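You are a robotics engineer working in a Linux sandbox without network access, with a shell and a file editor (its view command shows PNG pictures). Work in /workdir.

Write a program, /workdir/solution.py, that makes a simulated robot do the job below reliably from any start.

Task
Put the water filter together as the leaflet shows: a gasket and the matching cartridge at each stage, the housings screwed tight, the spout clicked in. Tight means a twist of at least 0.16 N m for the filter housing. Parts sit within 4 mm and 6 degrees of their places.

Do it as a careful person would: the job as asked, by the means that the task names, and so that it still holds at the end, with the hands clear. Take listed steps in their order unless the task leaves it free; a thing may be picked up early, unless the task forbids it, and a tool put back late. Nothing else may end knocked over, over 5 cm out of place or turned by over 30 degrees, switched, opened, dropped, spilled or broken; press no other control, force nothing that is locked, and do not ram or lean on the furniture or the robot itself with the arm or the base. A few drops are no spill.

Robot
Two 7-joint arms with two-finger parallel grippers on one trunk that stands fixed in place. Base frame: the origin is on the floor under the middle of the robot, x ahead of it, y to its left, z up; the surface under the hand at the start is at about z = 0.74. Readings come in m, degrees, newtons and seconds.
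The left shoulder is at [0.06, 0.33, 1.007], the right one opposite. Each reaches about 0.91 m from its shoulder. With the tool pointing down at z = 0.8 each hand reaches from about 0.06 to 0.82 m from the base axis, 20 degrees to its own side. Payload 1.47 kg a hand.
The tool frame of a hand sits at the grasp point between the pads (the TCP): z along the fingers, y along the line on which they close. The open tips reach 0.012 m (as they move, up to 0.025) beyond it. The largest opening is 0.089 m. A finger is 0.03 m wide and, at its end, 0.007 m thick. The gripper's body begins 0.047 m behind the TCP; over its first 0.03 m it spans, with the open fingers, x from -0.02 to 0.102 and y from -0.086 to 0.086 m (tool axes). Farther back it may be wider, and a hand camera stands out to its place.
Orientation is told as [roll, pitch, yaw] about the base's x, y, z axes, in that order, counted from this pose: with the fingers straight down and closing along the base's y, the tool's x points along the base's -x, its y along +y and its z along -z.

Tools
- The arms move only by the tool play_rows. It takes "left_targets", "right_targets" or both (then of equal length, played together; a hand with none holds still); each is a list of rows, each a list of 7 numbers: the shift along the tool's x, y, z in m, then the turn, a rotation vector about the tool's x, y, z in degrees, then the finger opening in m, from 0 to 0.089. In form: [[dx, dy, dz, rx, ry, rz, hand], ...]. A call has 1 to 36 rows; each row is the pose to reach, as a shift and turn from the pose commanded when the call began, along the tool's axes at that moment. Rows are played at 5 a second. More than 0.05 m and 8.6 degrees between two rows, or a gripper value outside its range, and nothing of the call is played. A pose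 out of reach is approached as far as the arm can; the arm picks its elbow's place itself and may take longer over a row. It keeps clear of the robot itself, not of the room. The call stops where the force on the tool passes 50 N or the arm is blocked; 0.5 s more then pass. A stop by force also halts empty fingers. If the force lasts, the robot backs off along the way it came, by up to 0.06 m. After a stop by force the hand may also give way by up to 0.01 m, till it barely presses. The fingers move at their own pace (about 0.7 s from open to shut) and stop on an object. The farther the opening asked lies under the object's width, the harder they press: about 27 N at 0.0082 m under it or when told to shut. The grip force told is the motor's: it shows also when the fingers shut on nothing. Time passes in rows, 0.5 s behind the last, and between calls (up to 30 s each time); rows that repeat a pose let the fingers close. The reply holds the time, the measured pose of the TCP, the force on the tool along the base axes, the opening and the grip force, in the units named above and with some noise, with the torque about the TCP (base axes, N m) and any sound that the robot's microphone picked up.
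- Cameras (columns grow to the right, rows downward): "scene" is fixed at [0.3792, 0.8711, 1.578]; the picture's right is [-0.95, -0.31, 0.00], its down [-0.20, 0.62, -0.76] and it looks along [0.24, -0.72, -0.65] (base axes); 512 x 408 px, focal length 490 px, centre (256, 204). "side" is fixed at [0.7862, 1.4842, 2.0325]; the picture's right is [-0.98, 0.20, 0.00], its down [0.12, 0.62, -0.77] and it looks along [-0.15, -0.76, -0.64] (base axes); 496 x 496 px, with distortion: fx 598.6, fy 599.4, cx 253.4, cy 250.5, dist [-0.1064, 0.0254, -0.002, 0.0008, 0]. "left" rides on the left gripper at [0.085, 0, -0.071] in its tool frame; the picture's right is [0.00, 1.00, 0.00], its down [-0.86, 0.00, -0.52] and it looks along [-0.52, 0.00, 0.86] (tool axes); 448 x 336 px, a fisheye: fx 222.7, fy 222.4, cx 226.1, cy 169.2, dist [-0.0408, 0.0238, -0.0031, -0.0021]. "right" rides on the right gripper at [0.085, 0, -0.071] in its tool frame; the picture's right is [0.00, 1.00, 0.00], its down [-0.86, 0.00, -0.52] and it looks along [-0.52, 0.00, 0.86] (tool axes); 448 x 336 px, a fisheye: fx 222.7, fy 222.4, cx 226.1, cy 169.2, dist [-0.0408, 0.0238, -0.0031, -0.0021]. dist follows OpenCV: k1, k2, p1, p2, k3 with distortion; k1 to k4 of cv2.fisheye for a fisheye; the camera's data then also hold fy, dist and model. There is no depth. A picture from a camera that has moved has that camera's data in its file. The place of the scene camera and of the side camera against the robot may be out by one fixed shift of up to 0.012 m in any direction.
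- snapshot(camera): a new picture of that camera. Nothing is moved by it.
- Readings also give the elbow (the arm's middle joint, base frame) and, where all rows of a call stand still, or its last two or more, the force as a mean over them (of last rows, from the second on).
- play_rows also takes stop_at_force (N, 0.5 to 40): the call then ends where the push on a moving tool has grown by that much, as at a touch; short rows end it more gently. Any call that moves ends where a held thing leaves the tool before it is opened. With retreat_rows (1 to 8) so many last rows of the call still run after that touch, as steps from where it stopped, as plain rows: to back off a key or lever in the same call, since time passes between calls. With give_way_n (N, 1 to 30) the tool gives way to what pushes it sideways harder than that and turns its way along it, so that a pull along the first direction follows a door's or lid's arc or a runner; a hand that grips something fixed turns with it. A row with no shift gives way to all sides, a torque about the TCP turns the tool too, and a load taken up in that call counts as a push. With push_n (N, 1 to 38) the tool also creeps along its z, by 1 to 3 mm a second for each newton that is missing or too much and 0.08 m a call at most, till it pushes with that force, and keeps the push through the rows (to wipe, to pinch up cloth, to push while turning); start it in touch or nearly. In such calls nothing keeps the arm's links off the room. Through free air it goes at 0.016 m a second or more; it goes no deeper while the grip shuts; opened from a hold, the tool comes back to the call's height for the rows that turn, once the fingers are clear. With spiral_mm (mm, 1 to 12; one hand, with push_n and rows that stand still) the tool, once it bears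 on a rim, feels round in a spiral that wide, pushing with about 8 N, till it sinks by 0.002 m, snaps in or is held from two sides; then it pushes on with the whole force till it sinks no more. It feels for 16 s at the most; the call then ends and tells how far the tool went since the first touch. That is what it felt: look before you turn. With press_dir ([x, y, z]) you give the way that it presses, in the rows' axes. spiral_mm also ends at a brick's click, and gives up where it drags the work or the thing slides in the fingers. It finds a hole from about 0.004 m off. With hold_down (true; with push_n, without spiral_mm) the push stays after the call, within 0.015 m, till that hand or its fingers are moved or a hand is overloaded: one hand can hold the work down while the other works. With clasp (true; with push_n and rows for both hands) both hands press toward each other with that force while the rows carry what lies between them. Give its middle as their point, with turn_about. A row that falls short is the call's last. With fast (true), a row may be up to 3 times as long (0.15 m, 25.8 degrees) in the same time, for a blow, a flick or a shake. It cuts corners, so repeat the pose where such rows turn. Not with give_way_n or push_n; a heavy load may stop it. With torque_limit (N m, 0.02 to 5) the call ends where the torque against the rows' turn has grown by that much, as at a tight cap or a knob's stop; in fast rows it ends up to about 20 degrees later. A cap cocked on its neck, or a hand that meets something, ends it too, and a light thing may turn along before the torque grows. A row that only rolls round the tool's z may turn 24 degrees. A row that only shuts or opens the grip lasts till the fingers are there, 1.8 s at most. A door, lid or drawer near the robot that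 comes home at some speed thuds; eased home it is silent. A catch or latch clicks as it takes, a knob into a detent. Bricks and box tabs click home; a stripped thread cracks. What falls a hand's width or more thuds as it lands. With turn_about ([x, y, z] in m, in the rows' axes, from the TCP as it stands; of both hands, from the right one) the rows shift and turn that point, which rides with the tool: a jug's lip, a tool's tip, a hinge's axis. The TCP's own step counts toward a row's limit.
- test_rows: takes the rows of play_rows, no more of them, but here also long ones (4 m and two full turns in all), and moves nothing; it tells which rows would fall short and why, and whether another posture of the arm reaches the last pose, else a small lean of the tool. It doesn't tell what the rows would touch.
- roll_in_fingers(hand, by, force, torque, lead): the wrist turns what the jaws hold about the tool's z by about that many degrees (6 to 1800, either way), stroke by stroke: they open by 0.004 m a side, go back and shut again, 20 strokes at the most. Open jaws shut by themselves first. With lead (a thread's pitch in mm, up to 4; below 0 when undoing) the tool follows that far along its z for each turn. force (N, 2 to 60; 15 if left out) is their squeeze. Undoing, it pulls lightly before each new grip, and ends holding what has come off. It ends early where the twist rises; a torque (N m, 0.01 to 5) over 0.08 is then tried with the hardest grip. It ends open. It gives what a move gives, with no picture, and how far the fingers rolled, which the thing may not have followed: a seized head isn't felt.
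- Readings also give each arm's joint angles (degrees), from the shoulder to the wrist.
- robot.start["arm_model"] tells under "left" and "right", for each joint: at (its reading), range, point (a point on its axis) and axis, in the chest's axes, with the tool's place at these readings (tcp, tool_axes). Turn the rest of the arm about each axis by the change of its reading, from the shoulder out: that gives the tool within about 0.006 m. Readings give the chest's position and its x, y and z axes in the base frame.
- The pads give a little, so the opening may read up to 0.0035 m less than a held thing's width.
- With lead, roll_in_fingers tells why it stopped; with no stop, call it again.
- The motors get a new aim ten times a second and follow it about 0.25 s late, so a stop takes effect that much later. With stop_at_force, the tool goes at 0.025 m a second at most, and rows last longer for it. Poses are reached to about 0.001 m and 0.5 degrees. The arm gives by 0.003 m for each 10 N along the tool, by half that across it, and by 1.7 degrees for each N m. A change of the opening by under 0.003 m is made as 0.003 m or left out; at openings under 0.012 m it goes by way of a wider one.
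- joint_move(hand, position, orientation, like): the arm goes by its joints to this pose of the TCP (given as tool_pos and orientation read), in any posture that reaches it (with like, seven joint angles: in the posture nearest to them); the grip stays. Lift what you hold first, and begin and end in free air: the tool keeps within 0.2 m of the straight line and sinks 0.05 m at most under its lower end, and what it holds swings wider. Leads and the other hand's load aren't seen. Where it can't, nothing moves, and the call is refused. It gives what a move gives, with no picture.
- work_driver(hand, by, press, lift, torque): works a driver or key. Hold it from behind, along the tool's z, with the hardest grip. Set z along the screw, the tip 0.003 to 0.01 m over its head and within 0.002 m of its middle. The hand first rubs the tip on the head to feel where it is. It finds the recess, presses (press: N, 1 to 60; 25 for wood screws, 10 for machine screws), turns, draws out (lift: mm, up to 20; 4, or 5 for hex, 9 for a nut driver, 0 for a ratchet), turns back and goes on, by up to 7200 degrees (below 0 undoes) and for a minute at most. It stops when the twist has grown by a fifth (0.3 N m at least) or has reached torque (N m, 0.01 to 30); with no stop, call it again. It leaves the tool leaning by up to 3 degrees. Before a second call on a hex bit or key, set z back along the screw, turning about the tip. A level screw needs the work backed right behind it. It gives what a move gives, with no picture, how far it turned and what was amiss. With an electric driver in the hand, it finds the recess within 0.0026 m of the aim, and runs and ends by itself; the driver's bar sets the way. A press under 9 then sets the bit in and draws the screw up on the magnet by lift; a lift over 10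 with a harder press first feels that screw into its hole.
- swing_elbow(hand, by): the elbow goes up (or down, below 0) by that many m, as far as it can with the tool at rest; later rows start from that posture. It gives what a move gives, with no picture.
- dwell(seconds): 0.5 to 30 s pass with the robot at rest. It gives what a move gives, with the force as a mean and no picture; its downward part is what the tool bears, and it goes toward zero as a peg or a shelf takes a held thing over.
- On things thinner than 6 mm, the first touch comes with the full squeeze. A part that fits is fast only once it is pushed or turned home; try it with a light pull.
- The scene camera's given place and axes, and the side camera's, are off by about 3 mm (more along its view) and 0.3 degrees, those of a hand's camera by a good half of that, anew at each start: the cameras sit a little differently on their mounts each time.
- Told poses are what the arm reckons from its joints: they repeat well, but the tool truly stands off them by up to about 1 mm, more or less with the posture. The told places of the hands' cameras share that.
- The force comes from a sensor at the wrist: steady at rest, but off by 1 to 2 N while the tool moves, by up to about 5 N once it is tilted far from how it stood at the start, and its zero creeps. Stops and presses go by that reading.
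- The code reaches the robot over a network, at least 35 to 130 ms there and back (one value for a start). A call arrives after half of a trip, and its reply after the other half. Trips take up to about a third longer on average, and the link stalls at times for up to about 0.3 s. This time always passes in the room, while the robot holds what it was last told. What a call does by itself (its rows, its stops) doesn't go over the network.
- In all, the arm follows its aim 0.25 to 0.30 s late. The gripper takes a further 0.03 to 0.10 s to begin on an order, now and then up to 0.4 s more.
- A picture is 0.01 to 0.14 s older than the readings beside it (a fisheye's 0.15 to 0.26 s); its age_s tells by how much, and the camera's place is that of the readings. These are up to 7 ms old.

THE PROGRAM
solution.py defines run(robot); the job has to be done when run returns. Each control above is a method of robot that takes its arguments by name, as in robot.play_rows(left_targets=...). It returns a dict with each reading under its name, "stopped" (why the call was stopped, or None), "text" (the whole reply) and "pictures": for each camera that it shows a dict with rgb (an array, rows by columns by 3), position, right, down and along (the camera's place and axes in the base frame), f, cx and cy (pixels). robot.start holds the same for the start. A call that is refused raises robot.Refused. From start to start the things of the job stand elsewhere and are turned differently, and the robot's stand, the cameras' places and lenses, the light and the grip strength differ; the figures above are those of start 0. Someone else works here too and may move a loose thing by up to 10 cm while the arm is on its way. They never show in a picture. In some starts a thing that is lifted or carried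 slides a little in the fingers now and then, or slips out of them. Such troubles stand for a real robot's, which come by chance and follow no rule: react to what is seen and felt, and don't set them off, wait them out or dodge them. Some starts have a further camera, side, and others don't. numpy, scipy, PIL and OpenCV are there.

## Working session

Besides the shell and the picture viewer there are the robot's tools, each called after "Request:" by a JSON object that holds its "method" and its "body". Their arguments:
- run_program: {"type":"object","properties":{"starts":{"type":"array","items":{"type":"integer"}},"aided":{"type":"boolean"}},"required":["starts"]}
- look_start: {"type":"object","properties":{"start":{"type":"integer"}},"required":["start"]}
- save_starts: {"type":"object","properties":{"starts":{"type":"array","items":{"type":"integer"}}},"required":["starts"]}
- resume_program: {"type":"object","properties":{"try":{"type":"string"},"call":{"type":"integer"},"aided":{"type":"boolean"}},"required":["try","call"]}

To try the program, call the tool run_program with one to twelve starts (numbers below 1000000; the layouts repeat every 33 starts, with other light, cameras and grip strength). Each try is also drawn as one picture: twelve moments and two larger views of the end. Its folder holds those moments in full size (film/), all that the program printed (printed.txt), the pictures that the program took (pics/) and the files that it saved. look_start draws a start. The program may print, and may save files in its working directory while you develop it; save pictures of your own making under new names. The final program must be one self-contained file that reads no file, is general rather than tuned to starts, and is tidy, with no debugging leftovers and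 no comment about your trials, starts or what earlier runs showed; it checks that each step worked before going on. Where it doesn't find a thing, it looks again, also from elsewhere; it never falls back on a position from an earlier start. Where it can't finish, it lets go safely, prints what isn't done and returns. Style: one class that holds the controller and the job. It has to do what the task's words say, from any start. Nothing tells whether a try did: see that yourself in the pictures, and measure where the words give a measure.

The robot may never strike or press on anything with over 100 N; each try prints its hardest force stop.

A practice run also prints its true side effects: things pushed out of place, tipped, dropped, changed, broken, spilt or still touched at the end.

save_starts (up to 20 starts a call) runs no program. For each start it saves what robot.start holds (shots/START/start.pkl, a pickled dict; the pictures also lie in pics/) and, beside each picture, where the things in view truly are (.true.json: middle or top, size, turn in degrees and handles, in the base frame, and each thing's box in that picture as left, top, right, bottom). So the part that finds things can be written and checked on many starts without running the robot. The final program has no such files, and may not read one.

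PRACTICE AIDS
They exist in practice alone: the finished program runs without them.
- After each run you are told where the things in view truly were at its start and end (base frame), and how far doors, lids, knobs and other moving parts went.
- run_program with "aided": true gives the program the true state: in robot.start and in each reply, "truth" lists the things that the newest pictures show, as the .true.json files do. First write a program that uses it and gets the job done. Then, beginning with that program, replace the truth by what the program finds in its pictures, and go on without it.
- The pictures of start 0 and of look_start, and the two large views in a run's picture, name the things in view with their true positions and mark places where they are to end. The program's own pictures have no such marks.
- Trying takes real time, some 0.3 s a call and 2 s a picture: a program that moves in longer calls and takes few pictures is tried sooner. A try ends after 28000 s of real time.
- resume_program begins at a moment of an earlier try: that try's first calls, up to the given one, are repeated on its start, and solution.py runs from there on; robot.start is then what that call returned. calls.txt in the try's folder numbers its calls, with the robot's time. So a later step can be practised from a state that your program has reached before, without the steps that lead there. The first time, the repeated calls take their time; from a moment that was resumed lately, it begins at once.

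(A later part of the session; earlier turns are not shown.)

Request:
{"method": "run_program", "body": {"starts": [178,164,17,41,0,154], "aided": true}}

```text
start 178: the program ran to its end; ended at 400 s after 302 calls; force stops 0; side effects: none; picture: runs/036_start178/film.png
truly, at the start (base frame, m): rubber gasket middle [0.663, 0.404, 0.755], turned -90.0 degrees; sediment cartridge middle [0.734, 0.283, 0.791], turned -45.0 degrees; rubber gasket middle [0.663, 0.316, 0.755], turned -90.0 degrees; carbon cartridge middle [0.747, 0.228, 0.791], turned -90.0 degrees; rubber gasket middle [0.663, 0.228, 0.755], turned -90.0 degrees; mineral cartridge middle [0.747, 0.404, 0.791], turned -90.0 degrees; filter housing middle [0.726, -0.231, 0.773], turned -173.0 degrees; filter housing middle [0.737, -0.33, 0.804], turned -91.0 degrees; filter housing middle [0.692, -0.432, 0.773], turned 175.0 degrees; gooseneck spout middle [0.628, -0.284, 0.837], turned -91.0 degrees
truly, at the end (base frame, m): rubber gasket middle [0.644, 0.105, 0.775], turned -123.0 degrees; sediment cartridge middle [0.734, 0.282, 0.791], turned -45.0 degrees; rubber gasket middle [0.645, -0.07, 0.775], turned -15.0 degrees; carbon cartridge middle [0.748, 0.227, 0.791], turned -90.0 degrees; rubber gasket middle [0.645, 0.018, 0.775], turned -94.0 degrees; mineral cartridge middle [0.747, 0.403, 0.791], turned -90.0 degrees; filter housing middle [0.726, -0.231, 0.773], turned -173.0 degrees; filter housing middle [0.737, -0.33, 0.804], turned -91.0 degrees; filter housing middle [0.692, -0.432, 0.773], turned 175.0 degrees; gooseneck spout middle [0.628, -0.284, 0.837], turned -91.0 degrees
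Trouble: the gasket slipped out of the fingers.
Trouble: the gasket slipped out of the fingers.
Trouble: the gasket slipped out of the fingers.
The water filter is put together.

start 164: the program ran to its end; ended at 540 s after 417 calls; force stops 0; side effects: none; picture: runs/036_start164/film.png
truly, at the start (base frame, m): rubber gasket middle [0.68, 0.355, 0.755], turned -97.0 degrees; sediment cartridge middle [0.753, 0.258, 0.791], turned -97.0 degrees; rubber gasket middle [0.67, 0.267, 0.755], turned -97.0 degrees; carbon cartridge middle [0.743, 0.17, 0.791], turned -97.0 degrees; rubber gasket middle [0.66, 0.18, 0.755], turned -97.0 degrees; mineral cartridge middle [0.763, 0.345, 0.791], turned -97.0 degrees; filter housing middle [0.746, -0.312, 0.804], turned -86.0 degrees; filter housing middle [0.695, -0.417, 0.773], turned 61.0 degrees; filter housing middle [0.757, -0.488, 0.804], turned -86.0 degrees; gooseneck spout middle [0.638, -0.363, 0.837], turned -86.0 degrees
truly, at the end (base frame, m): rubber gasket middle [0.644, 0.056, 0.775], turned -121.0 degrees; sediment cartridge middle [0.753, 0.261, 0.791], turned -97.0 degrees; rubber gasket middle [0.646, -0.12, 0.775], turned -151.0 degrees; carbon cartridge middle [0.742, 0.173, 0.791], turned -97.0 degrees; rubber gasket middle [0.645, -0.033, 0.775], turned -97.0 degrees; mineral cartridge middle [0.764, 0.348, 0.791], turned -97.0 degrees; filter housing middle [0.746, -0.312, 0.804], turned -86.0 degrees; filter housing middle [0.695, -0.417, 0.773], turned 61.0 degrees; filter housing middle [0.757, -0.488, 0.804], turned -86.0 degrees; gooseneck spout middle [0.638, -0.363, 0.837], turned -86.0 degrees
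Trouble: the gasket slipped out of the fingers.
Trouble: the gasket slipped out of the fingers.
Trouble: there is no way to take the gasket.
Trouble: there is no way to take the gasket.
Trouble: there is no way to take the gasket.
Trouble: there is no way to take the gasket.
Trouble: there is no way to take the gasket.
Trouble: the gasket slipped out of the fingers.
Trouble: the gasket is not seen to sit in its place.
The water filter is put together.

start 17: the program ran to its end; ended at 404 s after 293 calls; force stops 0; side effects: none; picture: runs/036_start17/film.png
truly, at the start (base frame, m): rubber gasket middle [0.663, 0.304, 0.755], turned -90.0 degrees; sediment cartridge middle [0.728, 0.213, 0.791], turned 10.0 degrees; rubber gasket middle [0.663, 0.216, 0.755], turned -90.0 degrees; carbon cartridge middle [0.747, 0.128, 0.791], turned -90.0 degrees; rubber gasket middle [0.663, 0.128, 0.755], turned -90.0 degrees; mineral cartridge middle [0.732, 0.274, 0.791], turned -4.0 degrees; filter housing middle [0.756, -0.365, 0.804], turned -95.0 degrees; filter housing middle [0.749, -0.453, 0.804], turned -95.0 degrees; filter housing middle [0.741, -0.541, 0.804], turned -95.0 degrees; gooseneck spout middle [0.643, -0.4, 0.837], turned -95.0 degrees; parts tray middle [0.705, 0.216, 0.746], turned -90.0 degrees; filter base middle [0.645, -0.112, 0.772], turned -90.0 degrees
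truly, at the end (base frame, m): rubber gasket middle [0.645, 0.007, 0.775], turned -90.0 degrees; sediment cartridge middle [0.729, 0.213, 0.791], turned 10.0 degrees; rubber gasket middle [0.645, -0.17, 0.775], turned -105.0 degrees; carbon cartridge middle [0.748, 0.128, 0.791], turned -90.0 degrees; rubber gasket middle [0.644, -0.083, 0.775], turned -93.0 degrees; mineral cartridge middle [0.733, 0.274, 0.791], turned -4.0 degrees; filter housing middle [0.756, -0.365, 0.804], turned -95.0 degrees; filter housing middle [0.749, -0.453, 0.804], turned -95.0 degrees; filter housing middle [0.741, -0.541, 0.804], turned -95.0 degrees; gooseneck spout middle [0.643, -0.4, 0.837], turned -95.0 degrees
Trouble: the fingers missed the gasket.
Trouble: the gasket slipped out of the fingers.
Trouble: the gasket slipped out of the fingers.
Trouble: the gasket slipped out of the fingers.
The water filter is put together.

start 41: the program ran to its end; ended at 583 s after 411 calls; force stops 0; side effects: none; picture: runs/036_start41/film.png
truly, at the start (base frame, m): rubber gasket middle [0.692, 0.515, 0.755], turned -99.0 degrees; sediment cartridge middle [0.755, 0.39, 0.791], turned -148.0 degrees; rubber gasket middle [0.678, 0.429, 0.755], turned -99.0 degrees; carbon cartridge middle [0.746, 0.328, 0.791], turned -99.0 degrees; rubber gasket middle [0.663, 0.342, 0.755], turned -99.0 degrees; mineral cartridge middle [0.775, 0.502, 0.791], turned -99.0 degrees; filter housing middle [0.75, -0.16, 0.804], turned -94.0 degrees; filter housing middle [0.744, -0.248, 0.804], turned -94.0 degrees; filter housing middle [0.737, -0.336, 0.804], turned -94.0 degrees; gooseneck spout middle [0.637, -0.196, 0.837], turned -94.0 degrees; filter base middle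 [0.645, 0.088, 0.772], turned -90.0 degrees; parts tray middle [0.714, -0.246, 0.759], turned -94.0 degrees
truly, at the end (base frame, m): rubber gasket middle [0.658, 0.48, 0.752], turned -100.0 degrees; sediment cartridge middle [0.755, 0.391, 0.791], turned -149.0 degrees; rubber gasket middle [0.645, 0.03, 0.775], turned -45.0 degrees; carbon cartridge middle [0.746, 0.329, 0.791], turned -100.0 degrees; rubber gasket middle [0.644, 0.117, 0.775], turned -100.0 degrees; mineral cartridge middle [0.775, 0.503, 0.791], turned -100.0 degrees; filter housing middle [0.75, -0.16, 0.804], turned -94.0 degrees; filter housing middle [0.744, -0.248, 0.804], turned -94.0 degrees; filter housing middle [0.737, -0.336, 0.804], turned -94.0 degrees; gooseneck spout middle [0.637, -0.196, 0.837], turned -94.0 degrees
Trouble: the gasket slipped out of the fingers.
Trouble: the left arm was stopped: stopped in row 3 (left hand): the held thing left the tool; the commanded pose is now the measured one.
Trouble: the gasket slipped out of the fingers.
Trouble: there is no way to take the gasket.
Trouble: there is no way to take the gasket.
Trouble: there is no way to take the gasket.
Trouble: there is no way to take the gasket.
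Trouble: there is no way to take the gasket.
Trouble: there is no way to take the gasket.
Trouble: there is no way to take the gasket.
Trouble: there is no way to take the gasket.
Trouble: there is no way to take the gasket.
Not done: seat the left gasket.

start 0: the program ran to its end; ended at 428 s after 314 calls; force stops 0; side effects: none; picture: runs/036_start0/film.png
truly, at the start (base frame, m): rubber gasket middle [0.667, 0.41, 0.755], turned -85.0 degrees; sediment cartridge middle [0.775, 0.302, 0.791], turned 160.0 degrees; rubber gasket middle [0.675, 0.322, 0.755], turned -85.0 degrees; carbon cartridge middle [0.767, 0.243, 0.791], turned -85.0 degrees; rubber gasket middle [0.684, 0.235, 0.755], turned -85.0 degrees; mineral cartridge middle [0.756, 0.437, 0.791], turned -18.0 degrees; filter housing middle [0.745, -0.277, 0.804], turned -84.0 degrees; filter housing middle [0.754, -0.364, 0.804], turned -84.0 degrees; filter housing middle [0.689, -0.474, 0.804], turned -34.0 degrees; gooseneck spout middle [0.64, -0.332, 0.837], turned -84.0 degrees; filter base middle [0.645, -0.012, 0.772], turned -90.0 degrees; parts tray middle [0.724, -0.367, 0.759], turned -84.0 degrees
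truly, at the end (base frame, m): rubber gasket middle [0.645, 0.105, 0.775], turned -105.0 degrees; sediment cartridge middle [0.775, 0.301, 0.791], turned 160.0 degrees; rubber gasket middle [0.644, -0.07, 0.775], turned -45.0 degrees; carbon cartridge middle [0.768, 0.242, 0.791], turned -85.0 degrees; rubber gasket middle [0.644, 0.017, 0.775], turned -92.0 degrees; mineral cartridge middle [0.756, 0.437, 0.791], turned -18.0 degrees; filter housing middle [0.745, -0.277, 0.804], turned -84.0 degrees; filter housing middle [0.754, -0.364, 0.804], turned -84.0 degrees; filter housing middle [0.689, -0.474, 0.804], turned -34.0 degrees; gooseneck spout middle [0.64, -0.332, 0.837], turned -84.0 degrees
Trouble: the gasket slipped out of the fingers.
Trouble: the gasket slipped out of the fingers.
Trouble: the gasket slipped out of the fingers.
The water filter is put together.

start 154: the program ran to its end; ended at 589 s after 411 calls; force stops 0; side effects: none; picture: runs/036_start154/film.png
truly, at the start (base frame, m): rubber gasket middle [0.663, 0.404, 0.755], turned -90.0 degrees; sediment cartridge middle [0.768, 0.352, 0.791], turned 8.0 degrees; rubber gasket middle [0.663, 0.316, 0.755], turned -90.0 degrees; carbon cartridge middle [0.726, 0.297, 0.791], turned -9.0 degrees; rubber gasket middle [0.663, 0.228, 0.755], turned -90.0 degrees; mineral cartridge middle [0.747, 0.404, 0.791], turned -90.0 degrees; filter housing middle [0.765, -0.276, 0.804], turned -107.0 degrees; filter housing middle [0.685, -0.356, 0.773], turned 18.0 degrees; filter housing middle [0.647, -0.43, 0.804], turned -79.0 degrees; gooseneck spout middle [0.647, -0.286, 0.837], turned -107.0 degrees
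truly, at the end (base frame, m): rubber gasket middle [0.645, 0.017, 0.775], turned -59.0 degrees; sediment cartridge middle [0.768, 0.35, 0.791], turned 8.0 degrees; rubber gasket middle [0.647, 0.191, 0.754], turned 74.0 degrees; carbon cartridge middle [0.726, 0.295, 0.791], turned -9.0 degrees; rubber gasket middle [0.645, -0.07, 0.775], turned -20.0 degrees; mineral cartridge middle [0.747, 0.402, 0.791], turned -90.0 degrees; filter housing middle [0.765, -0.276, 0.804], turned -107.0 degrees; filter housing middle [0.685, -0.356, 0.773], turned 18.0 degrees; filter housing middle [0.647, -0.43, 0.804], turned -79.0 degrees; gooseneck spout middle [0.647, -0.286, 0.837], turned -107.0 degrees
Trouble: the left arm was stopped: stopped in row 5 (left hand): the held thing left the tool; the commanded pose is now the measured one.
Trouble: the gasket slipped out of the fingers.
Trouble: the gasket is not seen to sit in its place.
Trouble: the gasket slipped out of the fingers.
Trouble: the gasket slipped out of the fingers.
Trouble: there is no way to take the gasket.
Trouble: there is no way to take the gasket.
Trouble: there is no way to take the gasket.
Trouble: there is no way to take the gasket.
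Trouble: there is no way to take the gasket.
Trouble: there is no way to take the gasket.
Trouble: there is no way to take the gasket.
Trouble: there is no way to take the gasket.
Trouble: there is no way to take the gasket.
Trouble: there is no way to take the gasket.
Not done: seat the left gasket.
```

```bash
cd /workdir; for s in 164 41 154; do echo == $s; grep -v "base OK\|tray OK\|sediment\|carbon\|mineral\|housing\|spout\|fit_load\|in hand" runs/036_start$s/log.txt | cut -c1-190 | awk '/no way/{n++} n<2' | tail -22; done; grep -h "grip \|DROP\|!!\|leant" runs/036_start{17,0,178}/log.txt | cut -c1-170
```

```text
== 164
     v44 gasket OK 1 ev 0.99 0.74 0.99 sc 1.23 [670.1 270.4 755.0] err [0.1 1.4 -0.0] tilt 0.0/0
     v45 gasket OK 1 ev 0.99 0.75 0.99 sc 1.24 [669.8 269.8 755.0] err [-0.2 0.8 -0.0] tilt 0.0/0
   241/184 grip left gasket lean 8 twist 358 gap 0.0316 3.0 miss [0.3 0.3 -1.0] Fz -0.3
   263/195 lower to [797.7] got [647.1 -120.1 797.9] F [0.5, -0.5, 0.2] gap 0.0544 27.9 lean 8 twist 336
   272/202 lower to [782.7] got [647.3 -120.9 783.3] F [0.3, -0.3, 0.2] gap 0.0547 27.9 lean 6 twist 336
     v48 gasket OK 1 ev 0.67 0.86 0.80 sc 1.26 [647.8 -120.6 776.3] err [1.8 -0.6 1.3] tilt 1.1/0
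275/205 fit_gasket(1,) cpu 18
     v50 gasket OK 2 ev 0.89 0.87 0.99 sc 1.37 [646.5 -24.9 782.8] err [0.5 0.1 -1.2] tilt 19.2/20
     v53 gasket OK 1 ev 0.73 0.86 0.75 sc 1.23 [645.6 -32.3 774.6] err [0.6 0.7 -0.4] tilt 1.7/0
309/227 fit_gasket(0,) cpu 20
     v54 gasket OK 1 ev 0.99 0.86 0.99 sc 1.36 [683.3 358.3 755.0] err [2.3 0.3 -0.0] tilt 0.0/0
     v55 gasket OK 1 ev 0.99 0.75 0.99 sc 1.24 [683.2 357.9 755.0] err [2.2 -0.1 -0.0] tilt 0.0/0
   332/247 grip left gasket lean 0 twist 350 gap 0.0313 2.8 miss [0.4 0.2 -0.0] Fz 1.2
   DROP at [650.3 325.6 837.9]
!! Trouble: the gasket slipped out of the fingers.
     v57 gasket NO 2 ev 0.75 0.29 0.00 sc 0.29 [646.6 56.8 779.8] err [1.6 89.8 4.8] tilt 15.1/0
   352/260 scan (0.35,) {}
     v60 gasket OK 3 ev 0.90 0.69 0.98 sc 1.18 [650.0 323.1 744.6] err [2.0 4.1 -7.4] tilt 6.1/12
!! Trouble: there is no way to take the gasket.
     v62 gasket NO 2 ev 0.74 0.34 0.00 sc 0.34 [646.2 55.9 779.5] err [1.2 88.9 4.5] tilt 14.1/0
   368/275 scan (0.35,) {}
     v65 gasket OK 3 ev 0.92 0.69 0.98 sc 1.18 [649.4 322.4 744.6] err [1.4 3.4 -7.4] tilt 6.0/12
== 41
!! Trouble: the left arm was stopped: stopped in row 3 (left hand): the held thing left the tool; the commanded pose is now the measured one.
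     v47 gasket NO 2 ev 0.78 0.30 0.00 sc 0.30 [646.3 30.0 779.6] err [-0.7 -96.0 -5.4] tilt 14.6/20
   263/201 lower to [798.2] got [645.7 31.2 797.9] F [-0.1, 0.0, -0.4] gap 0.0525 23.1 lean 0 twist 72
   272/208 lower to [782.4] got [644.9 30.8 782.6] F [0.0, 0.2, -0.6] gap 0.0548 21.9 lean 0 twist 72
     v50 gasket OK 1 ev 0.73 0.91 0.75 sc 1.28 [645.3 30.5 774.7] err [0.3 0.5 -0.3] tilt 1.6/0
276/211 fit_gasket(1,) cpu 21
     v52 gasket OK 2 ev 0.96 0.92 0.99 sc 1.41 [647.2 126.3 784.2] err [0.2 0.3 -0.8] tilt 19.1/20
     v55 gasket OK 1 ev 0.71 0.95 0.75 sc 1.33 [644.0 118.4 774.3] err [0.0 1.4 -0.7] tilt 1.9/0
313/232 fit_gasket(0,) cpu 23
     v56 gasket OK 1 ev 0.99 0.77 0.99 sc 1.26 [692.5 517.0 755.0] err [-0.5 1.0 -0.0] tilt 0.0/0
     v57 gasket OK 1 ev 0.99 0.79 0.99 sc 1.28 [692.2 517.3 755.0] err [-0.8 1.3 -0.0] tilt 0.0/0
   337/251 grip left gasket lean 0 twist 334 gap 0.0315 2.9 miss [-0.6 -0.1 -0.7] Fz -0.6
   DROP at [657.5 483.7 837.1]
   342/255 play_rows ['heard: thud']
!! Trouble: the gasket slipped out of the fingers.
     v59 gasket NO 2 ev 0.70 0.33 0.00 sc 0.33 [644.8 206.1 779.5] err [0.8 89.1 4.5] tilt 15.7/0
   357/264 scan (0.35,) {}
     v62 gasket OK 3 ev 0.95 0.68 0.95 sc 1.16 [658.9 482.2 745.6] err [0.9 2.2 -6.4] tilt 8.3/12
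!! Trouble: there is no way to take the gasket.
     v64 gasket NO 2 ev 0.62 0.36 0.00 sc 0.36 [644.8 206.2 778.4] err [0.8 89.2 3.4] tilt 16.3/0
   383/281 scan (0.35,) {}
     v67 gasket OK 3 ev 0.92 0.61 0.93 sc 1.07 [658.2 482.2 745.5] err [0.2 2.2 -6.5] tilt 8.2/12
== 154
   237/166 scan (0.35,) {}
     v38 gasket OK 3 ev 0.99 0.74 0.99 sc 1.24 [663.5 402.3 755.0] err [0.5 0.3 0.0] tilt 0.0/0
     v38 gasket OK 3 ev 0.99 0.84 1.00 sc 1.33 [634.3 282.8 755.0] err [0.3 -0.2 0.0] tilt 0.0/1
     v39 gasket OK 1 ev 0.99 0.83 0.99 sc 1.32 [633.5 283.3 755.0] err [-0.5 0.3 0.0] tilt 0.0/1
     v40 gasket OK 1 ev 0.99 0.83 0.99 sc 1.33 [634.0 282.1 755.0] err [0.0 -0.9 0.0] tilt 0.0/1
   267/193 grip left gasket lean 0 twist 4 gap 0.0317 2.1 miss [0.3 -0.5 1.6] Fz 2.4
!! Trouble: the gasket slipped out of the fingers.
     v42 gasket NO 2 ev 0.82 0.29 0.00 sc 0.29 [646.1 16.4 778.9] err [1.1 86.4 3.9] tilt 15.7/0
   280/204 scan (0,) {}
     v45 gasket NO 3 ev 0.79 0.33 0.57 sc 0.62 [649.7 190.8 742.0] err [2.7 -0.2 -12.0] tilt 0.0/178
     v45 gasket OK 3 ev 0.99 0.69 0.99 sc 1.18 [645.8 190.8 755.0] err [-1.2 -0.2 1.0] tilt 0.0/178
     v46 gasket OK 1 ev 0.99 0.85 0.99 sc 1.35 [663.2 401.7 755.0] err [0.2 -0.3 0.0] tilt 0.0/0
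     v47 gasket OK 1 ev 0.99 0.79 0.99 sc 1.29 [663.0 401.0 755.0] err [-0.0 -1.0 0.0] tilt 0.0/0
   319/235 grip left gasket lean 0 twist 353 gap 0.0326 2.0 miss [0.3 -0.5 0.3] Fz -0.1
   335/245 lower to [798.3] got [646.3 19.2 798.6] F [0.2, 0.1, -0.1] gap 0.0528 28.3 lean 0 twist 58
   344/252 lower to [781.7] got [645.8 18.4 784.9] F [0.5, 0.0, 0.4] gap 0.0547 27.7 lean 0 twist 57
     v50 gasket OK 1 ev 0.62 0.93 0.88 sc 1.37 [644.9 16.6 776.2] err [-0.1 -0.4 1.2] tilt 1.5/0
348/255 fit_gasket(0,) cpu 17
!! Trouble: there is no way to take the gasket.
     v52 gasket NO 2 ev 0.86 0.29 0.00 sc 0.29 [646.5 105.0 780.3] err [1.5 88.0 5.3] tilt 16.5/0
   369/264 scan (0.35,) {}
     v55 gasket OK 3 ev 0.99 0.65 0.99 sc 1.15 [646.9 191.4 755.0] err [-0.1 0.4 1.0] tilt 0.0/178
   98/74 grip left gasket lean 16 twist 20 gap 0.0634 0.1 miss [0.1 -0.9 -1.0] Fz -0.3
!! Trouble: the fingers missed the gasket.
   160/117 grip right gasket lean 16 twist 320 gap 0.0323 2.2 miss [-0.5 0.3 -0.4] Fz 1.5
   DROP at [645.8 -74.9 857.8]
!! Trouble: the gasket slipped out of the fingers.
   218/158 grip left gasket lean 16 twist 11 gap 0.0333 1.9 miss [0.6 0.1 -1.4] Fz 0.0
   307/220 grip left gasket lean 0 twist 182 gap 0.0314 2.7 miss [0.4 0.3 -1.5] Fz 0.7
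   DROP at [633.8 273.3 837.7]
!! Trouble: the gasket slipped out of the fingers.
   358/260 grip left gasket lean 0 twist 5 gap 0.0333 2.2 miss [0.3 0.9 0.4] Fz 2.6
!! Trouble: the gasket slipped out of the fingers.
!! The water filter is put together.
   102/75 grip left gasket lean 4 twist 14 gap 0.0324 3.4 miss [0.3 -0.3 -1.1] Fz 4.9
   DROP at [653.1 27.4 856.3]
!! Trouble: the gasket slipped out of the fingers.
   230/181 grip left gasket lean 4 twist 6 gap 0.0332 2.1 miss [-0.2 -0.0 -0.9] Fz 0.1
   310/238 grip left gasket lean 0 twist 357 gap 0.0316 2.9 miss [1.0 -0.5 -0.1] Fz 1.3
   DROP at [635.5 378.1 837.8]
!! Trouble: the gasket slipped out of the fingers.
   370/280 grip left gasket lean 0 twist 180 gap 0.0312 3.4 miss [-0.1 -0.2 1.0] Fz -0.2
!! Trouble: the gasket slipped out of the fingers.
!! The water filter is put together.
   107/77 grip left gasket lean 4 twist 9 gap 0.0316 2.7 miss [0.5 0.1 -0.1] Fz 1.8
   DROP at [647.1 22.8 858.2]
!! Trouble: the gasket slipped out of the fingers.
   225/181 grip left gasket lean 4 twist 181 gap 0.0328 1.6 miss [-0.5 0.2 -0.6] Fz 0.2
   312/240 grip left gasket lean 0 twist 353 gap 0.0324 2.7 miss [-0.1 -0.3 -0.2] Fz 2.5
   DROP at [632.8 371.3 838.0]
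!! Trouble: the gasket slipped out of the fingers.
   361/280 grip left gasket lean 0 twist 175 gap 0.0316 2.9 miss [-0.1 -0.6 1.0] Fz 3.3
!! Trouble: the gasket slipped out of the fingers.
!! The water filter is put together.
```

```bash
cd /workdir; grep -h -B4 -A4 "left arm was stopped" runs/036_start{41,154}/log.txt | cut -c1-190; grep -h -B3 -A12 "missed" runs/036_start17/log.txt | cut -c1-190; grep -h -B12 -A2 "not seen" runs/036_start{164,154}/log.txt | cut -c1-190; grep -h "grip " runs/036_start*/log.txt | cut -c1-150
```

```text
     v44 gasket OK 1 ev 0.99 0.86 0.99 sc 1.36 [677.6 429.2 754.9] err [-0.4 1.2 -0.1] tilt 0.0/0
     v45 gasket OK 1 ev 0.99 0.77 0.99 sc 1.26 [677.8 429.2 754.9] err [-0.2 1.2 -0.1] tilt 0.0/0
   237/183 grip left gasket lean 0 twist 341 gap 0.0319 3.0 miss [-0.6 0.4 -0.8] Fz 1.1
   238/184 play_rows STOP stopped in row 3 (left hand): the held thing left the tool; the commanded pose is now the measured one
!! Trouble: the left arm was stopped: stopped in row 3 (left hand): the held thing left the tool; the commanded pose is now the measured one.
     v47 gasket NO 2 ev 0.78 0.30 0.00 sc 0.30 [646.3 30.0 779.6] err [-0.7 -96.0 -5.4] tilt 14.6/20
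     v48 base OK 1 ev 0.54 0.92 0.96 sc 1.40 [645.3 88.8 740.0] err [0.3 0.8 0.0] tilt 0.0/0 yaw -0.1/0.0
   263/201 lower to [798.2] got [645.7 31.2 797.9] F [-0.1, 0.0, -0.4] gap 0.0525 23.1 lean 0 twist 72
       fit_load v49 3 5 score 1.38 err [0.3 1.1 0.3] tilt 0.4/0
--
     v19 gasket OK 1 ev 0.99 0.81 0.99 sc 1.31 [663.6 227.9 755.0] err [0.6 -0.1 -0.0] tilt 0.0/0
     v20 gasket OK 1 ev 0.99 0.85 0.99 sc 1.34 [663.7 228.1 755.0] err [0.7 0.1 0.0] tilt 0.0/0
   112/78 grip left gasket lean 4 twist 189 gap 0.0314 3.1 miss [0.8 -1.4 -0.4] Fz 5.7
   115/81 play_rows STOP stopped in row 5 (left hand): the held thing left the tool; the commanded pose is now the measured one
!! Trouble: the left arm was stopped: stopped in row 5 (left hand): the held thing left the tool; the commanded pose is now the measured one.
     v21 base OK 1 ev 0.48 0.82 0.79 sc 1.21 [644.3 -12.5 740.0] err [-0.7 -0.5 0.0] tilt 0.0/0 yaw -0.1/0.0
!! Trouble: the gasket slipped out of the fingers.
     v23 gasket OK 2 ev 0.95 0.96 0.96 sc 1.44 [636.2 -66.2 783.8] err [1.2 0.8 -1.2] tilt 15.8/21
     v25 base OK 1 ev 0.58 0.67 0.81 sc 1.08 [645.0 -10.8 740.0] err [-0.0 1.2 0.0] tilt 0.0/0 yaw 0.1/0.0
     v20 gasket OK 1 ev 0.99 0.77 0.99 sc 1.27 [661.7 129.5 755.0] err [-1.3 1.5 0.0] tilt 0.0/0
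   95/72 play_rows STOP stopped in row 2 (left hand): the held thing left the tool; the commanded pose is now the measured one
   98/74 grip left gasket lean 16 twist 20 gap 0.0634 0.1 miss [0.1 -0.9 -1.0] Fz -0.3
!! Trouble: the fingers missed the gasket.
     v22 gasket NO 2 ev 0.73 0.25 0.00 sc 0.25 [645.1 -172.6 781.1] err [-16.9 -301.6 26.1] tilt 15.1/0
   116/84 scan (0.35,) {}
     v25 tray OK 3 ev 0.93 0.98 0.71 sc 1.33 [703.7 216.1 740.0] err [-1.3 -0.9 0.0] tilt 0.0/0 yaw -0.0/0.0
     v25 gasket OK 3 ev 0.99 0.84 1.00 sc 1.34 [661.9 304.1 755.0] err [-1.1 -0.9 -0.0] tilt 0.0/0
     v25 gasket OK 3 ev 0.99 0.82 0.99 sc 1.32 [662.0 216.4 755.0] err [-1.0 -0.6 -0.0] tilt 0.0/0
     v25 sediment OK 3 ev 0.99 0.93 0.81 sc 1.33 [726.9 213.4 791.5] err [-1.1 0.4 0.5] tilt 0.0/0
     v25 carbon OK 3 ev 0.99 0.91 0.74 sc 1.28 [745.6 128.6 791.5] err [-1.4 -0.4 0.5] tilt 0.0/0
     v25 mineral OK 3 ev 0.99 0.87 0.84 sc 1.29 [730.6 274.0 791.5] err [-1.4 -1.0 0.5] tilt 0.0/0
     v25 gasket OK 3 ev 0.99 0.79 0.99 sc 1.29 [661.2 128.8 755.0] err [-0.8 -0.2 -0.0] tilt 0.0/0
     v26 gasket OK 1 ev 0.99 0.81 0.99 sc 1.30 [661.3 129.6 755.0] err [-0.7 0.6 -0.0] tilt 0.0/0
     v27 gasket OK 1 ev 0.99 0.76 0.99 sc 1.25 [662.4 129.9 755.0] err [0.4 0.9 -0.0] tilt 0.0/0
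   160/117 grip right gasket lean 16 twist 320 gap 0.0323 2.2 miss [-0.5 0.3 -0.4] Fz 1.5
     v85 sediment OK 3 ev 0.99 0.75 0.77 sc 1.13 [754.8 259.9 791.5] err [0.8 -0.1 0.5] tilt 0.0/0
     v85 carbon OK 3 ev 0.99 0.69 0.73 sc 1.05 [742.4 172.0 791.5] err [-0.6 -1.0 0.5] tilt 0.0/0
     v85 mineral OK 3 ev 0.99 0.66 0.82 sc 1.06 [767.0 347.9 791.5] err [2.0 0.9 0.5] tilt 0.0/0
     v85 gasket OK 3 ev 0.93 0.64 0.96 sc 1.12 [649.7 321.9 746.0] err [1.7 2.9 -6.0] tilt 0.0/12
     v86 gasket OK 1 ev 0.90 0.64 0.98 sc 1.13 [649.1 320.1 746.0] err [1.1 1.1 -6.0] tilt 0.0/12
     v87 gasket OK 1 ev 0.96 0.41 0.97 sc 0.90 [648.4 321.3 746.0] err [0.4 2.3 -6.0] tilt 0.0/12
   459/362 grip left gasket lean 0 twist 83 gap 0.0313 3.3 miss [-0.8 -0.1 1.7] Fz 2.0
     v88 base OK 1 ev 0.49 0.97 0.91 sc 1.43 [645.0 -61.3 740.0] err [-0.0 0.7 0.0] tilt 0.0/0 yaw -0.2/0.0
!! Trouble: the gasket slipped out of the fingers.
     v90 gasket OK 2 ev 0.99 0.87 0.99 sc 1.37 [654.1 50.2 783.4] err [1.1 0.2 -1.6] tilt 19.3/20
     v92 base OK 1 ev 0.51 0.95 0.81 sc 1.36 [645.9 -61.3 740.0] err [0.9 0.7 0.0] tilt 0.0/0 yaw -0.2/0.0
     v93 gasket OK 1 ev 0.99 0.85 0.99 sc 1.35 [650.8 56.7 784.4] err [1.8 -1.3 0.4] tilt 17.4/19
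!! Trouble: the gasket is not seen to sit in its place.
     v95 gasket OK 2 ev 0.86 0.88 0.94 sc 1.35 [650.2 57.7 784.3] err [1.2 -0.3 0.3] tilt 17.7/19
     v97 base OK 1 ev 0.55 0.98 0.96 sc 1.46 [644.3 -62.1 740.0] err [-0.7 -0.1 0.0] tilt 0.0/0 yaw -0.3/0.0
--
     v17 spout OK 3 ev 0.99 0.55 0.28 sc 0.69 [673.8 -293.7 836.6] err [-0.1 0.1 -1.1] tilt 1.3/2 yaw -16.2/-17.0
89/59 fit_gasket(2,) cpu 6
     v19 gasket OK 1 ev 0.99 0.81 0.99 sc 1.31 [663.6 227.9 755.0] err [0.6 -0.1 -0.0] tilt 0.0/0
     v20 gasket OK 1 ev 0.99 0.85 0.99 sc 1.34 [663.7 228.1 755.0] err [0.7 0.1 0.0] tilt 0.0/0
   112/78 grip left gasket lean 4 twist 189 gap 0.0314 3.1 miss [0.8 -1.4 -0.4] Fz 5.7
   115/81 play_rows STOP stopped in row 5 (left hand): the held thing left the tool; the commanded pose is now the measured one
!! Trouble: the left arm was stopped: stopped in row 5 (left hand): the held thing left the tool; the commanded pose is now the measured one.
     v21 base OK 1 ev 0.48 0.82 0.79 sc 1.21 [644.3 -12.5 740.0] err [-0.7 -0.5 0.0] tilt 0.0/0 yaw -0.1/0.0
!! Trouble: the gasket slipped out of the fingers.
     v23 gasket OK 2 ev 0.95 0.96 0.96 sc 1.44 [636.2 -66.2 783.8] err [1.2 0.8 -1.2] tilt 15.8/21
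     v25 base OK 1 ev 0.58 0.67 0.81 sc 1.08 [645.0 -10.8 740.0] err [-0.0 1.2 0.0] tilt 0.0/0 yaw 0.1/0.0
     v26 gasket OK 1 ev 0.89 0.95 0.98 sc 1.45 [640.4 -69.2 781.6] err [0.4 -1.2 -2.4] tilt 19.0/19
!! Trouble: the gasket is not seen to sit in its place.
     v28 gasket OK 2 ev 0.96 0.89 0.99 sc 1.39 [641.0 -67.1 783.7] err [1.0 0.9 -0.3] tilt 16.8/19
     v30 base OK 1 ev 0.60 0.70 0.81 sc 1.11 [645.0 -10.3 740.0] err [0.0 1.7 0.0] tilt 0.0/0 yaw 0.2/0.0
   102/75 grip left gasket lean 4 twist 14 gap 0.0324 3.4 miss [0.3 -0.3 -1.1] Fz 4.9
   230/181 grip left gasket lean 4 twist 6 gap 0.0332 2.1 miss [-0.2 -0.0 -0.9] Fz 0.1
   310/238 grip left gasket lean 0 twist 357 gap 0.0316 2.9 miss [1.0 -0.5 -0.1] Fz 1.3
   370/280 grip left gasket lean 0 twist 180 gap 0.0312 3.4 miss [-0.1 -0.2 1.0] Fz -0.2
   112/78 grip left gasket lean 4 twist 189 gap 0.0314 3.1 miss [0.8 -1.4 -0.4] Fz 5.7
   215/153 grip left gasket lean 0 twist 181 gap 0.0323 1.8 miss [-0.0 0.0 -0.7] Fz -0.2
   267/193 grip left gasket lean 0 twist 4 gap 0.0317 2.1 miss [0.3 -0.5 1.6] Fz 2.4
   319/235 grip left gasket lean 0 twist 353 gap 0.0326 2.0 miss [0.3 -0.5 0.3] Fz -0.1
   100/74 grip left gasket lean 8 twist 7 gap 0.0313 3.5 miss [0.4 -0.3 0.1] Fz 2.1
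   241/184 grip left gasket lean 8 twist 358 gap 0.0316 3.0 miss [0.3 0.3 -1.0] Fz -0.3
   332/247 grip left gasket lean 0 twist 350 gap 0.0313 2.8 miss [0.4 0.2 -0.0] Fz 1.2
   459/362 grip left gasket lean 0 twist 83 gap 0.0313 3.3 miss [-0.8 -0.1 1.7] Fz 2.0
   98/74 grip left gasket lean 16 twist 20 gap 0.0634 0.1 miss [0.1 -0.9 -1.0] Fz -0.3
   160/117 grip right gasket lean 16 twist 320 gap 0.0323 2.2 miss [-0.5 0.3 -0.4] Fz 1.5
   218/158 grip left gasket lean 16 twist 11 gap 0.0333 1.9 miss [0.6 0.1 -1.4] Fz 0.0
   307/220 grip left gasket lean 0 twist 182 gap 0.0314 2.7 miss [0.4 0.3 -1.5] Fz 0.7
   358/260 grip left gasket lean 0 twist 5 gap 0.0333 2.2 miss [0.3 0.9 0.4] Fz 2.6
   107/77 grip left gasket lean 4 twist 9 gap 0.0316 2.7 miss [0.5 0.1 -0.1] Fz 1.8
   225/181 grip left gasket lean 4 twist 181 gap 0.0328 1.6 miss [-0.5 0.2 -0.6] Fz 0.2
   312/240 grip left gasket lean 0 twist 353 gap 0.0324 2.7 miss [-0.1 -0.3 -0.2] Fz 2.5
   361/280 grip left gasket lean 0 twist 175 gap 0.0316 2.9 miss [-0.1 -0.6 1.0] Fz 3.3
   106/77 grip left gasket lean 0 twist 349 gap 0.0323 2.4 miss [0.7 -0.1 -0.6] Fz 1.0
   237/183 grip left gasket lean 0 twist 341 gap 0.0319 3.0 miss [-0.6 0.4 -0.8] Fz 1.1
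   337/251 grip left gasket lean 0 twist 334 gap 0.0315 2.9 miss [-0.6 -0.1 -0.7] Fz -0.6
```

```bash
cd /workdir; cat src/b_vision.py
```

```text
# ---------------------------------------------------------------------- outlines
# A shape is a table of edge points: place, tangent, the two faces that meet there, and rounding.

def edge_table(points, tangents, front, back, radius):
    columns = np.broadcast_arrays(points, tangents, front, back)
    return np.hstack([*columns, np.full((len(points), 1), radius)])


def crease(points, one, two, radius=0.0):
    return np.vstack([edge_table(points, np.cross(a, b), a, b, radius) for a, b in ((one, two), (two, one))])


def tube(line, radius):
    tangents = unit(np.gradient(line, axis=0))
    return np.vstack([edge_table(line, way * tangents, 0.0, 0.0, radius) for way in (1, -1)])


def frame_shape(half, z, face, rounding=0.0):
    """The four level edges of a box's top or bottom face."""
    tables = []
    for out in heading(np.arange(0, 360, 90.0)):
        side = np.cross(UP, out)
        span = abs(side[:2]) @ half - 0.006
        line = out * (abs(out[:2]) @ half - rounding) + np.outer(np.linspace(-span, span, int(span / 0.005)), side)
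        tables.append(crease(line + z * UP - rounding * face, out, face, rounding))
    return np.vstack(tables)


def drum_shape(radius, low, high):
    out = heading(np.arange(0, 360, 12.0))
    line = np.outer(np.linspace(low + 0.003, high - 0.003, 2 + int((high - low) / 0.007)), UP)
    return np.vstack([tube(line, radius), crease(radius * out + low * UP, out, -UP),
                      crease(radius * out + high * UP, out, UP)])


def rim_shape(radius, z, face, near_side=False):
    """The round edge of a level face, wherever that face shows; or only where the wall under it shows too."""
    out = heading(np.arange(0, 360, 12.0))
    return edge_table(abs(radius) * out + z * UP, np.sign(radius) * np.cross(face, out), face, -out * near_side, 0.0)


SHAPES = {"base": frame_shape(BASE_HALF, BASE_TOP - TABLE, UP, 0.004),
          "tray": np.vstack([frame_shape(TRAY_HALF, RIB_TOP - TABLE, UP), frame_shape(TRAY_HALF, 0, -UP)]),
          "gasket": tube(0.0254 * heading(np.arange(0, 360, 10.0)) + 0.0023 * UP, 0.0031),
          "spout": np.vstack([tube(spout_line(), TUBE_RADIUS), drum_shape(0.009, 0.015, 0.052),
                              tube(np.linspace(0.002 * UP, 0.011 * UP, 4), TUBE_RADIUS)]),
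          "housing": np.vstack([drum_shape(0.0286, 0.103, 0.118), rim_shape(0.026, 0.1205, UP, near_side=True),
                                drum_shape(0.029, 0.001, 0.0145), rim_shape(-0.0235, 0.0145, UP),
                                rim_shape(-0.0235, 0.001, -UP)]),
          **dict.fromkeys(CARTRIDGES, np.vstack([drum_shape(0.0186, 0.001, 0.095),
                                                 rim_shape(0.0187, 0.095, UP, near_side=True)]))}

# The colour map of each kind, and for some the mix of red, green and blue in which they outshine what is round them.
COLOUR = {"base": "white", "tray": "green", "gasket": "red", "housing": "white", "spout": "chrome",
          "sediment": "white", "carbon": "black", "mineral": "blue"}
MIX = {"base": (0, 0, 1), "tray": (-1, 1, 0), "gasket": (0.5, -1.25, 0)}

# What proves a thing to be there: in a search, the least share of its outline with an edge on it and the least
# contrast; in a look at where it should be, the least score.
PROOF = {"base": (0.4, 0.2, 0.4), "tray": (0.4, 0.2, 0.4), "gasket": (0.5, 0.4, 0.55),
         "housing": (0.48, 0.24, 0.46), "spout": (0.22, 0.38, 0.55),
         "sediment": (0.55, 0.35, 0.56), "carbon": (0.55, 0.35, 0.7), "mineral": (0.55, 0.35, 0.7)}


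def outline(shape, foot, axes, eye):
    """The edge points, the way out of the silhouette at each, and whether each is on the silhouette.

    `foot` and `axes` may hold many poses at once.
    """
    points, tangents, front, back, radius = shape[:, :3], shape[:, 3:6], shape[:, 6:9], shape[:, 9:12], shape[:, 12:]
    rays = points - (eye - foot)[..., None, :] @ axes
    shown = ((rays * front).sum(-1) <= 0) & ((rays * back).sum(-1) >= 0)
    out = np.cross(rays, tangents)
    distance = np.sqrt((out ** 2).sum(-1, keepdims=True)) + 1e-9
    out /= distance
    sine = np.minimum(radius / distance, 0.7)
    points = points + radius * (np.sqrt(1 - sine ** 2) * out - sine * np.cross(tangents, out))
    to_base = np.swapaxes(axes, -1, -2)
    return foot[..., None, :] + points @ to_base, out @ to_base, shown & (distance[..., 0] > 2 * radius[:, 0])


# ---------------------------------------------------------------------- pictures

def ramp(x, zero, one):
    return np.clip((x - zero) / (one - zero), 0, 1)


def chroma(rgb):
    red, green, blue = np.log(cv2.GaussianBlur(rgb, (0, 0), 0.6) + 4).transpose(2, 0, 1)
    return red - green, blue - green


def balanced(rgb):
    """The picture with exposure and colour cast evened out on the table's wood."""
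    rgb = rgb.astype(np.float32)
    red, blue = chroma(rgb)
    wood = (abs(red - 0.43) < 0.2) & (abs(blue + 0.58) < 0.17)
    return rgb * np.float32(WOOD / np.median(rgb[wood], 0)) if wood.sum() > 1000 else rgb


def colour_maps(rgb):
    red, blue = chroma(rgb)
    light = rgb.max(-1)
    green = ramp(red, 0.2, 0.08) * ramp(blue, -0.08, -0.16) * ramp(red + blue, -0.1, -0.24) * ramp(light, 210, 180)
    smooth = cv2.GaussianBlur(rgb, (0, 0), 0.8)
    detail = np.linalg.norm(cv2.morphologyEx(smooth, cv2.MORPH_GRADIENT, np.ones((3, 3))), axis=-1)
    plain = np.maximum(green, ramp(red - blue, 0.55, 0.8))
    pale = ramp(rgb[..., 2], 85, 125) * ramp(abs(red - 0.11), 0.25, 0.15) * ramp(blue, -0.42, -0.3)
    grey = ramp(red + blue, -0.22, -0.1) * ramp(red, 0.45, 0.3) * ramp(blue - red, 0.5, 0.3)
    return {"green": green, "white": pale * (1 - green), "black": grey * ramp(light, 110, 78),
            "red": ramp(red + blue, 0.15, 0.35) * ramp(red, 0.4, 0.6), "blue": ramp(blue - red, 0.25, 0.55),
            "chrome": ramp(cv2.GaussianBlur(detail * (1 - plain), (0, 0), 1.2), 6, 24)}


def project(view, points):
    local = (points - view.eye) @ view.axes
    off_axis = np.hypot(local[..., 0], local[..., 1]) + 1e-9
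    angle = np.minimum(np.arctan2(off_axis, local[..., 2]), 1.5)
    bent = angle * np.polyval([*view.lens[::-1], 1], angle * angle)
    return local[..., :2] * (bent / off_axis)[..., None] * view.focal + view.centre


def sample(image, pixels):
    """The image's values at these places; 0 outside it."""
    flat = pixels.reshape(-1, 2).astype(np.float32)
    padded = np.resize(flat, (len(flat) // 1024 + 1, 1024, 2))
    values = cv2.remap(image, padded, None, cv2.INTER_LINEAR)
    return values.reshape(-1, *image.shape[2:])[:len(flat)].reshape(pixels.shape[:-1] + image.shape[2:])


def new_view(picture, pose, gap):
    """A picture of a hand's fisheye, with a mask of the pixels that the gripper leaves free."""
    rgb = balanced(picture["rgb"])
    view = SimpleNamespace(pose=pose, rgb=rgb, maps=colour_maps(rgb), eye=np.array(picture["position"], float),
                           axes=np.array([picture["right"], picture["down"], picture["along"]], float).T,
                           focal=np.array([picture["f"], picture.get("fy", picture["f"])]),
                           centre=np.array([picture["cx"], picture["cy"]]) - 0.5, lens=list(picture["dist"])[:4])
    view.free = np.zeros(rgb.shape[:2], np.float32)
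    cv2.circle(view.free[2:-2, 2:-2], tuple(int(v) - 2 for v in view.centre), int(0.97 * view.focal[0]), 1, -1)
    mask_gripper(view, pose, gap)
    return view


def mask_gripper(view, pose, gap):
    for corners in gripper_blocks(gap):
        hull = cv2.convexHull(project(view, pose[0] + corners @ pose[1].T).round().astype(np.int32))
        cv2.fillConvexPoly(view.free, hull, 0)
        cv2.polylines(view.free, [hull], True, 0, 4)


def gripper_blocks(gap):
    """Convex blocks in the tool frame that cover the fingers and the palm."""
    tip, half = tip_reach(gap), gap / 2
    knuckle = np.interp(gap, [0, 0.04, 0.066, 0.089], [0.052, 0.070, 0.081, 0.088])
    blocks = [list(product((-0.03, 0.031), np.linspace(-0.056, 0.056, 7), (-0.047, -0.06)))]
    for side in (1, -1):
        root = list(product((-0.016, 0.016), side * np.array([half - 0.001, half + 0.018]), [tip - 0.046]))
        blocks.append(root + list(product((-0.016, 0.016), side * np.array([half - 0.001, half + 0.008]), [tip])))
        blocks.append(root + list(product((-0.012, 0.012), side * np.array([0.03, knuckle]), (tip - 0.07, -0.075))))
    return [np.array(block) for block in blocks]


def remount(view, change):
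    """Shifts and turns the camera on its hand by a small change, told in the tool's axes."""
    frame = view.pose[1]
    view.eye = view.eye + frame @ change[:3]
    view.axes = Rotation.from_rotvec(frame @ change[3:]).as_matrix() @ view.axes


def in_sight(view, points, others):
    """How far each point is in the picture, clear of the gripper and not behind one of the other things."""
    way = points[:, None] + np.arange(0.004, 0.16, 0.005)[:, None] * unit(view.eye - points)[:, None]
    clear = np.all([(distance_to(thing, way) > 0).all(1) for thing in others], 0)
    return clear & (sample(view.free, project(view, points)) > 0.99)


def silhouette(part, view, others):
    """The points of the part's outline that are in sight, the way out at each, and their share of the whole."""
    points, out, shown = outline(SHAPES[part.kind], part.foot, part.axes, view.eye)
    seen = in_sight(view, points[shown], others)
    if part.kind == "housing":
        seen &= in_sight(view, points[shown], [new_part("cap", *pose_of(part))])
    return points[shown][seen], out[shown][seen], seen.sum() / (len(seen) + 1)


def find_edges(view, mix, points, out, reach):
    """Looks `reach` pixels to both sides of each point for the edge.

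    Gives the size of a pixel there, the edge's offset in pixels, and how much it is to be trusted.
    """
    pixels = project(view, points)
    across = project(view, points + 1e-4 * out) - pixels
    pixel_size = 1e-4 / np.linalg.norm(across, axis=-1)
    steps = np.arange(-reach - 1, reach + 1.1, 0.5)
    lines = pixels[:, None] + steps[:, None] * unit(across)[:, None]
    profile = gaussian_filter1d(sample(view.rgb, lines), 1.0, axis=1)
    slope = profile[:, :-2] - profile[:, 2:]
    slope = np.linalg.norm(slope, axis=-1) if mix is None else slope @ mix
    steps, rows = steps[1:-1], np.arange(len(points))
    best = 1 + np.argmax((slope * (1 - 0.6 * (steps / reach) ** 2))[:, 1:-1], 1)
    before, peak, after = (slope[rows, best + k] for k in (-1, 0, 1))
    offset = steps[best] + np.clip(0.25 * (after - before) / np.maximum(2 * peak - before - after, 1e-3), -0.5, 0.5)
    free = sample(view.free, lines[rows, best + 1]) * sample(view.free, pixels)
    return pixel_size, offset, ramp(peak, 3, 12) * (free > 0.99)


def refine(part, views, spread, reaches=(5, 3, 2, 2), others=(), frame=np.eye(3), camera_spread=0.0):
    """Moves the part until its outline lies on the edges in the views.

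    `spread` tells how far it may be off: along the axes of `frame`, and round them in degrees.
    With a `camera_spread` the camera's mounting is fitted too, and its change is returned.
    """
    spread = np.r_[spread[:3], np.radians(spread[3:]), 0.3, camera_spread * np.repeat([0.002, 0.004], 3)] + 1e-9
    total = np.zeros(13)
    for reach in reaches:
        pivot, lines = middle(part), []
        for view in views:
            (points, out, _), tool = silhouette(part, view, others), view.pose[1]
            if len(points):
                pixel_size, offset, trust = find_edges(view, MIX.get(part.kind), points, out, reach)
                effects = np.c_[out @ frame, np.cross(points - pivot, out) @ frame, pixel_size,
                                -out @ tool, -np.cross(points - view.eye, out) @ tool] / pixel_size[:, None]
                lines.append(np.c_[effects * spread, offset, trust])
        if not lines:
            break
        effects, offset, trust = np.split(np.vstack(lines), [13, 14], axis=1)
        miss = offset
        for tolerance in np.geomspace(reach, 0.15 * reach, 6):
            weighted = effects * trust / (1 + (miss / tolerance) ** 2) ** 2
            step = np.linalg.solve(weighted.T @ effects + np.eye(13), (weighted * offset).sum(0) - total)
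            miss = offset - effects @ step[:, None]
        total = (total + step) * (np.arange(13) != 6)
        step *= spread
        swing = Rotation.from_rotvec(frame @ step[3:6]).as_matrix()
        part.foot, part.axes = pivot + frame @ step[:3] + swing @ (part.foot - pivot), swing @ part.axes
        for view in views if camera_spread else ():
            remount(view, step[7:])
    return (total * spread)[7:]


def evidence(part, views, others=()):
    """How well the views bear the part out.

    Gives the share of its outline that is in sight, the share of that with an edge right on it,
    and how sharply the part's colour ends there.
    """
    colour, mix = COLOUR[part.kind], MIX.get(part.kind)
    shares, scores = [], [np.zeros((1, 2))]
    for view in views:
        points, out, share = silhouette(part, view, others)
        shares.append(share)
        if len(points):
            _, offset, trust = find_edges(view, mix, points, out, 2)
            inner = sample(view.maps[colour], project(view, points - 0.0025 * out))
            outer = sample(view.maps[colour], project(view, points + 0.005 * out))
            scores.append(np.c_[trust * (abs(offset) < 1), inner - outer])
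    return (max(shares), *np.vstack(scores).mean(0))


def score_of(part, views, others):
    share, edges, contrast = evidence(part, views, others)
    return (edges + contrast / 2) * (share > 0.15)


def best_fit(parts, views, spread, others, frame=np.eye(3)):
    """Fits each guess to the views and gives the one that explains the most; the first is the likeliest beforehand."""
    def merit(part):
        refine(part, views, spread, (5, 3, 2, 2), others, frame)
        share, edges, contrast = evidence(part, views, others)
        return share * (edges + contrast / 2 - 0.2 + 0.05 * (part is parts[0]))

    return max(parts, key=merit)


def resting_poses(kind):
    """The ways in which a thing can rest on the table or in a tray: (height of its foot, axes)."""
    yaws = [turn(UP, yaw) for yaw in np.arange(0, 360, 7.5)]
    if kind in ("base", "tray"):
        return [(TABLE, turn(UP, yaw)) for yaw in np.arange(-48, 49, 3) * (1 if kind == "base" else 1.9)]
    if kind == "gasket":
        return [(z, np.eye(3)) for z in (RIB_TOP, TRAY_FLOOR - 0.002, BASE_TOP)]
    if kind == "spout":
        on_its_side = [(height, turn([way, 0, 0], tilt)) for way in (1, -1)
                       for height, tilt in ((0.008, 90), (0.022, 96), (0.036, 100), (0.05, 105), (0.005, 80))]
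        on_its_nozzle = [(height, turn([0, -1, 0], tilt)) for height, tilt in ((0.054, 86), (0.038, 79))]
        return [(TABLE + height, yaw @ axes) for yaw in yaws for height, axes in on_its_side + on_its_nozzle]
    lying = [(TRAY_FLOOR - 0.001 + SIZE[kind][0], yaw @ turn([0, -1, 0], 90)) for yaw in yaws]
    return [(TRAY_FLOOR - 0.001, np.eye(3))] + lying[:48 if kind == "housing" else 24]


def guesses(kind, views, low, high, step=0.004):
    """Resting poses between two corners of the table, from the one that fits the views best on down."""
    xs, ys = (np.arange(a - 0.14, b + 0.14, step) for a, b in zip(low, high))
    grid = np.stack([*np.meshgrid(xs, ys, indexing="ij"), np.zeros((len(xs), len(ys)))], -1)
    eye = np.mean([view.eye for view in views], 0) - at_height((np.array(low) + high) / 2, 0)

    @cache
    def plane(level):
        pixels = [project(view, grid + level * step * UP) for view in views]
        free = [sample(view.free, p) for view, p in zip(views, pixels)]
        seen = sum(sample(view.maps[COLOUR[kind]], p) * f for view, p, f in zip(views, pixels, free))
        return seen / np.maximum(sum(free), min(2, len(views)))

    found = []
    for z, axes in resting_poses(kind):
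        centre = at_height(middle(new_part(kind, z * UP, axes)), 0)
        points, out, shown = outline(SHAPES[kind], z * UP - centre, axes, eye)
        score = np.zeros(grid.shape[:2], np.float32)
        for depth, sign in ((-0.003, 1), (0.007, -1)):
            for i, j, level in ((points + depth * out)[shown] / step).round().astype(int):
                score += sign * np.roll(plane(level), (-i, -j), (0, 1))
        score *= ((grid[..., :2] >= low) & (grid[..., :2] <= high)).all(-1) / shown.sum()
        peaks = (score == cv2.dilate(score, np.ones((7, 7)))) & (score > 0.1)
        found += [(s, new_part(kind, p + z * UP - centre, axes)) for s, p in zip(score[peaks], grid[peaks])]
    return sorted(found, key=lambda entry: -entry[0])


def ribbing(housing, views, height):
    """How strongly the housing's band at this height shows the cap's 22 ribs."""
    strengths = [0.0]
    for view in views:
        angles = bearing((view.eye - along(housing, height)) @ housing.axes) + np.arange(-50, 51, 2.0)
        pixels = project(view, along(housing, height) + 0.0285 * heading(angles) @ housing.axes.T)
        if sample(view.free, pixels).min() > 0.99:
            shade = np.log(sample(view.rgb, pixels).mean(-1) + 4)
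            ripple = np.clip(shade - gaussian_filter1d(shade, 4), -0.03, 0.03)
            strengths.append(abs(ripple @ np.exp(22j * np.radians(angles))))
    return sum(strengths) / max(1, len(strengths) - 1)


def has_cap_at_foot(housing, views):
    """Whether a lying housing has been taken for the wrong way round."""
    return ribbing(housing, views, 0.009) > ribbing(housing, views, 0.112)
```

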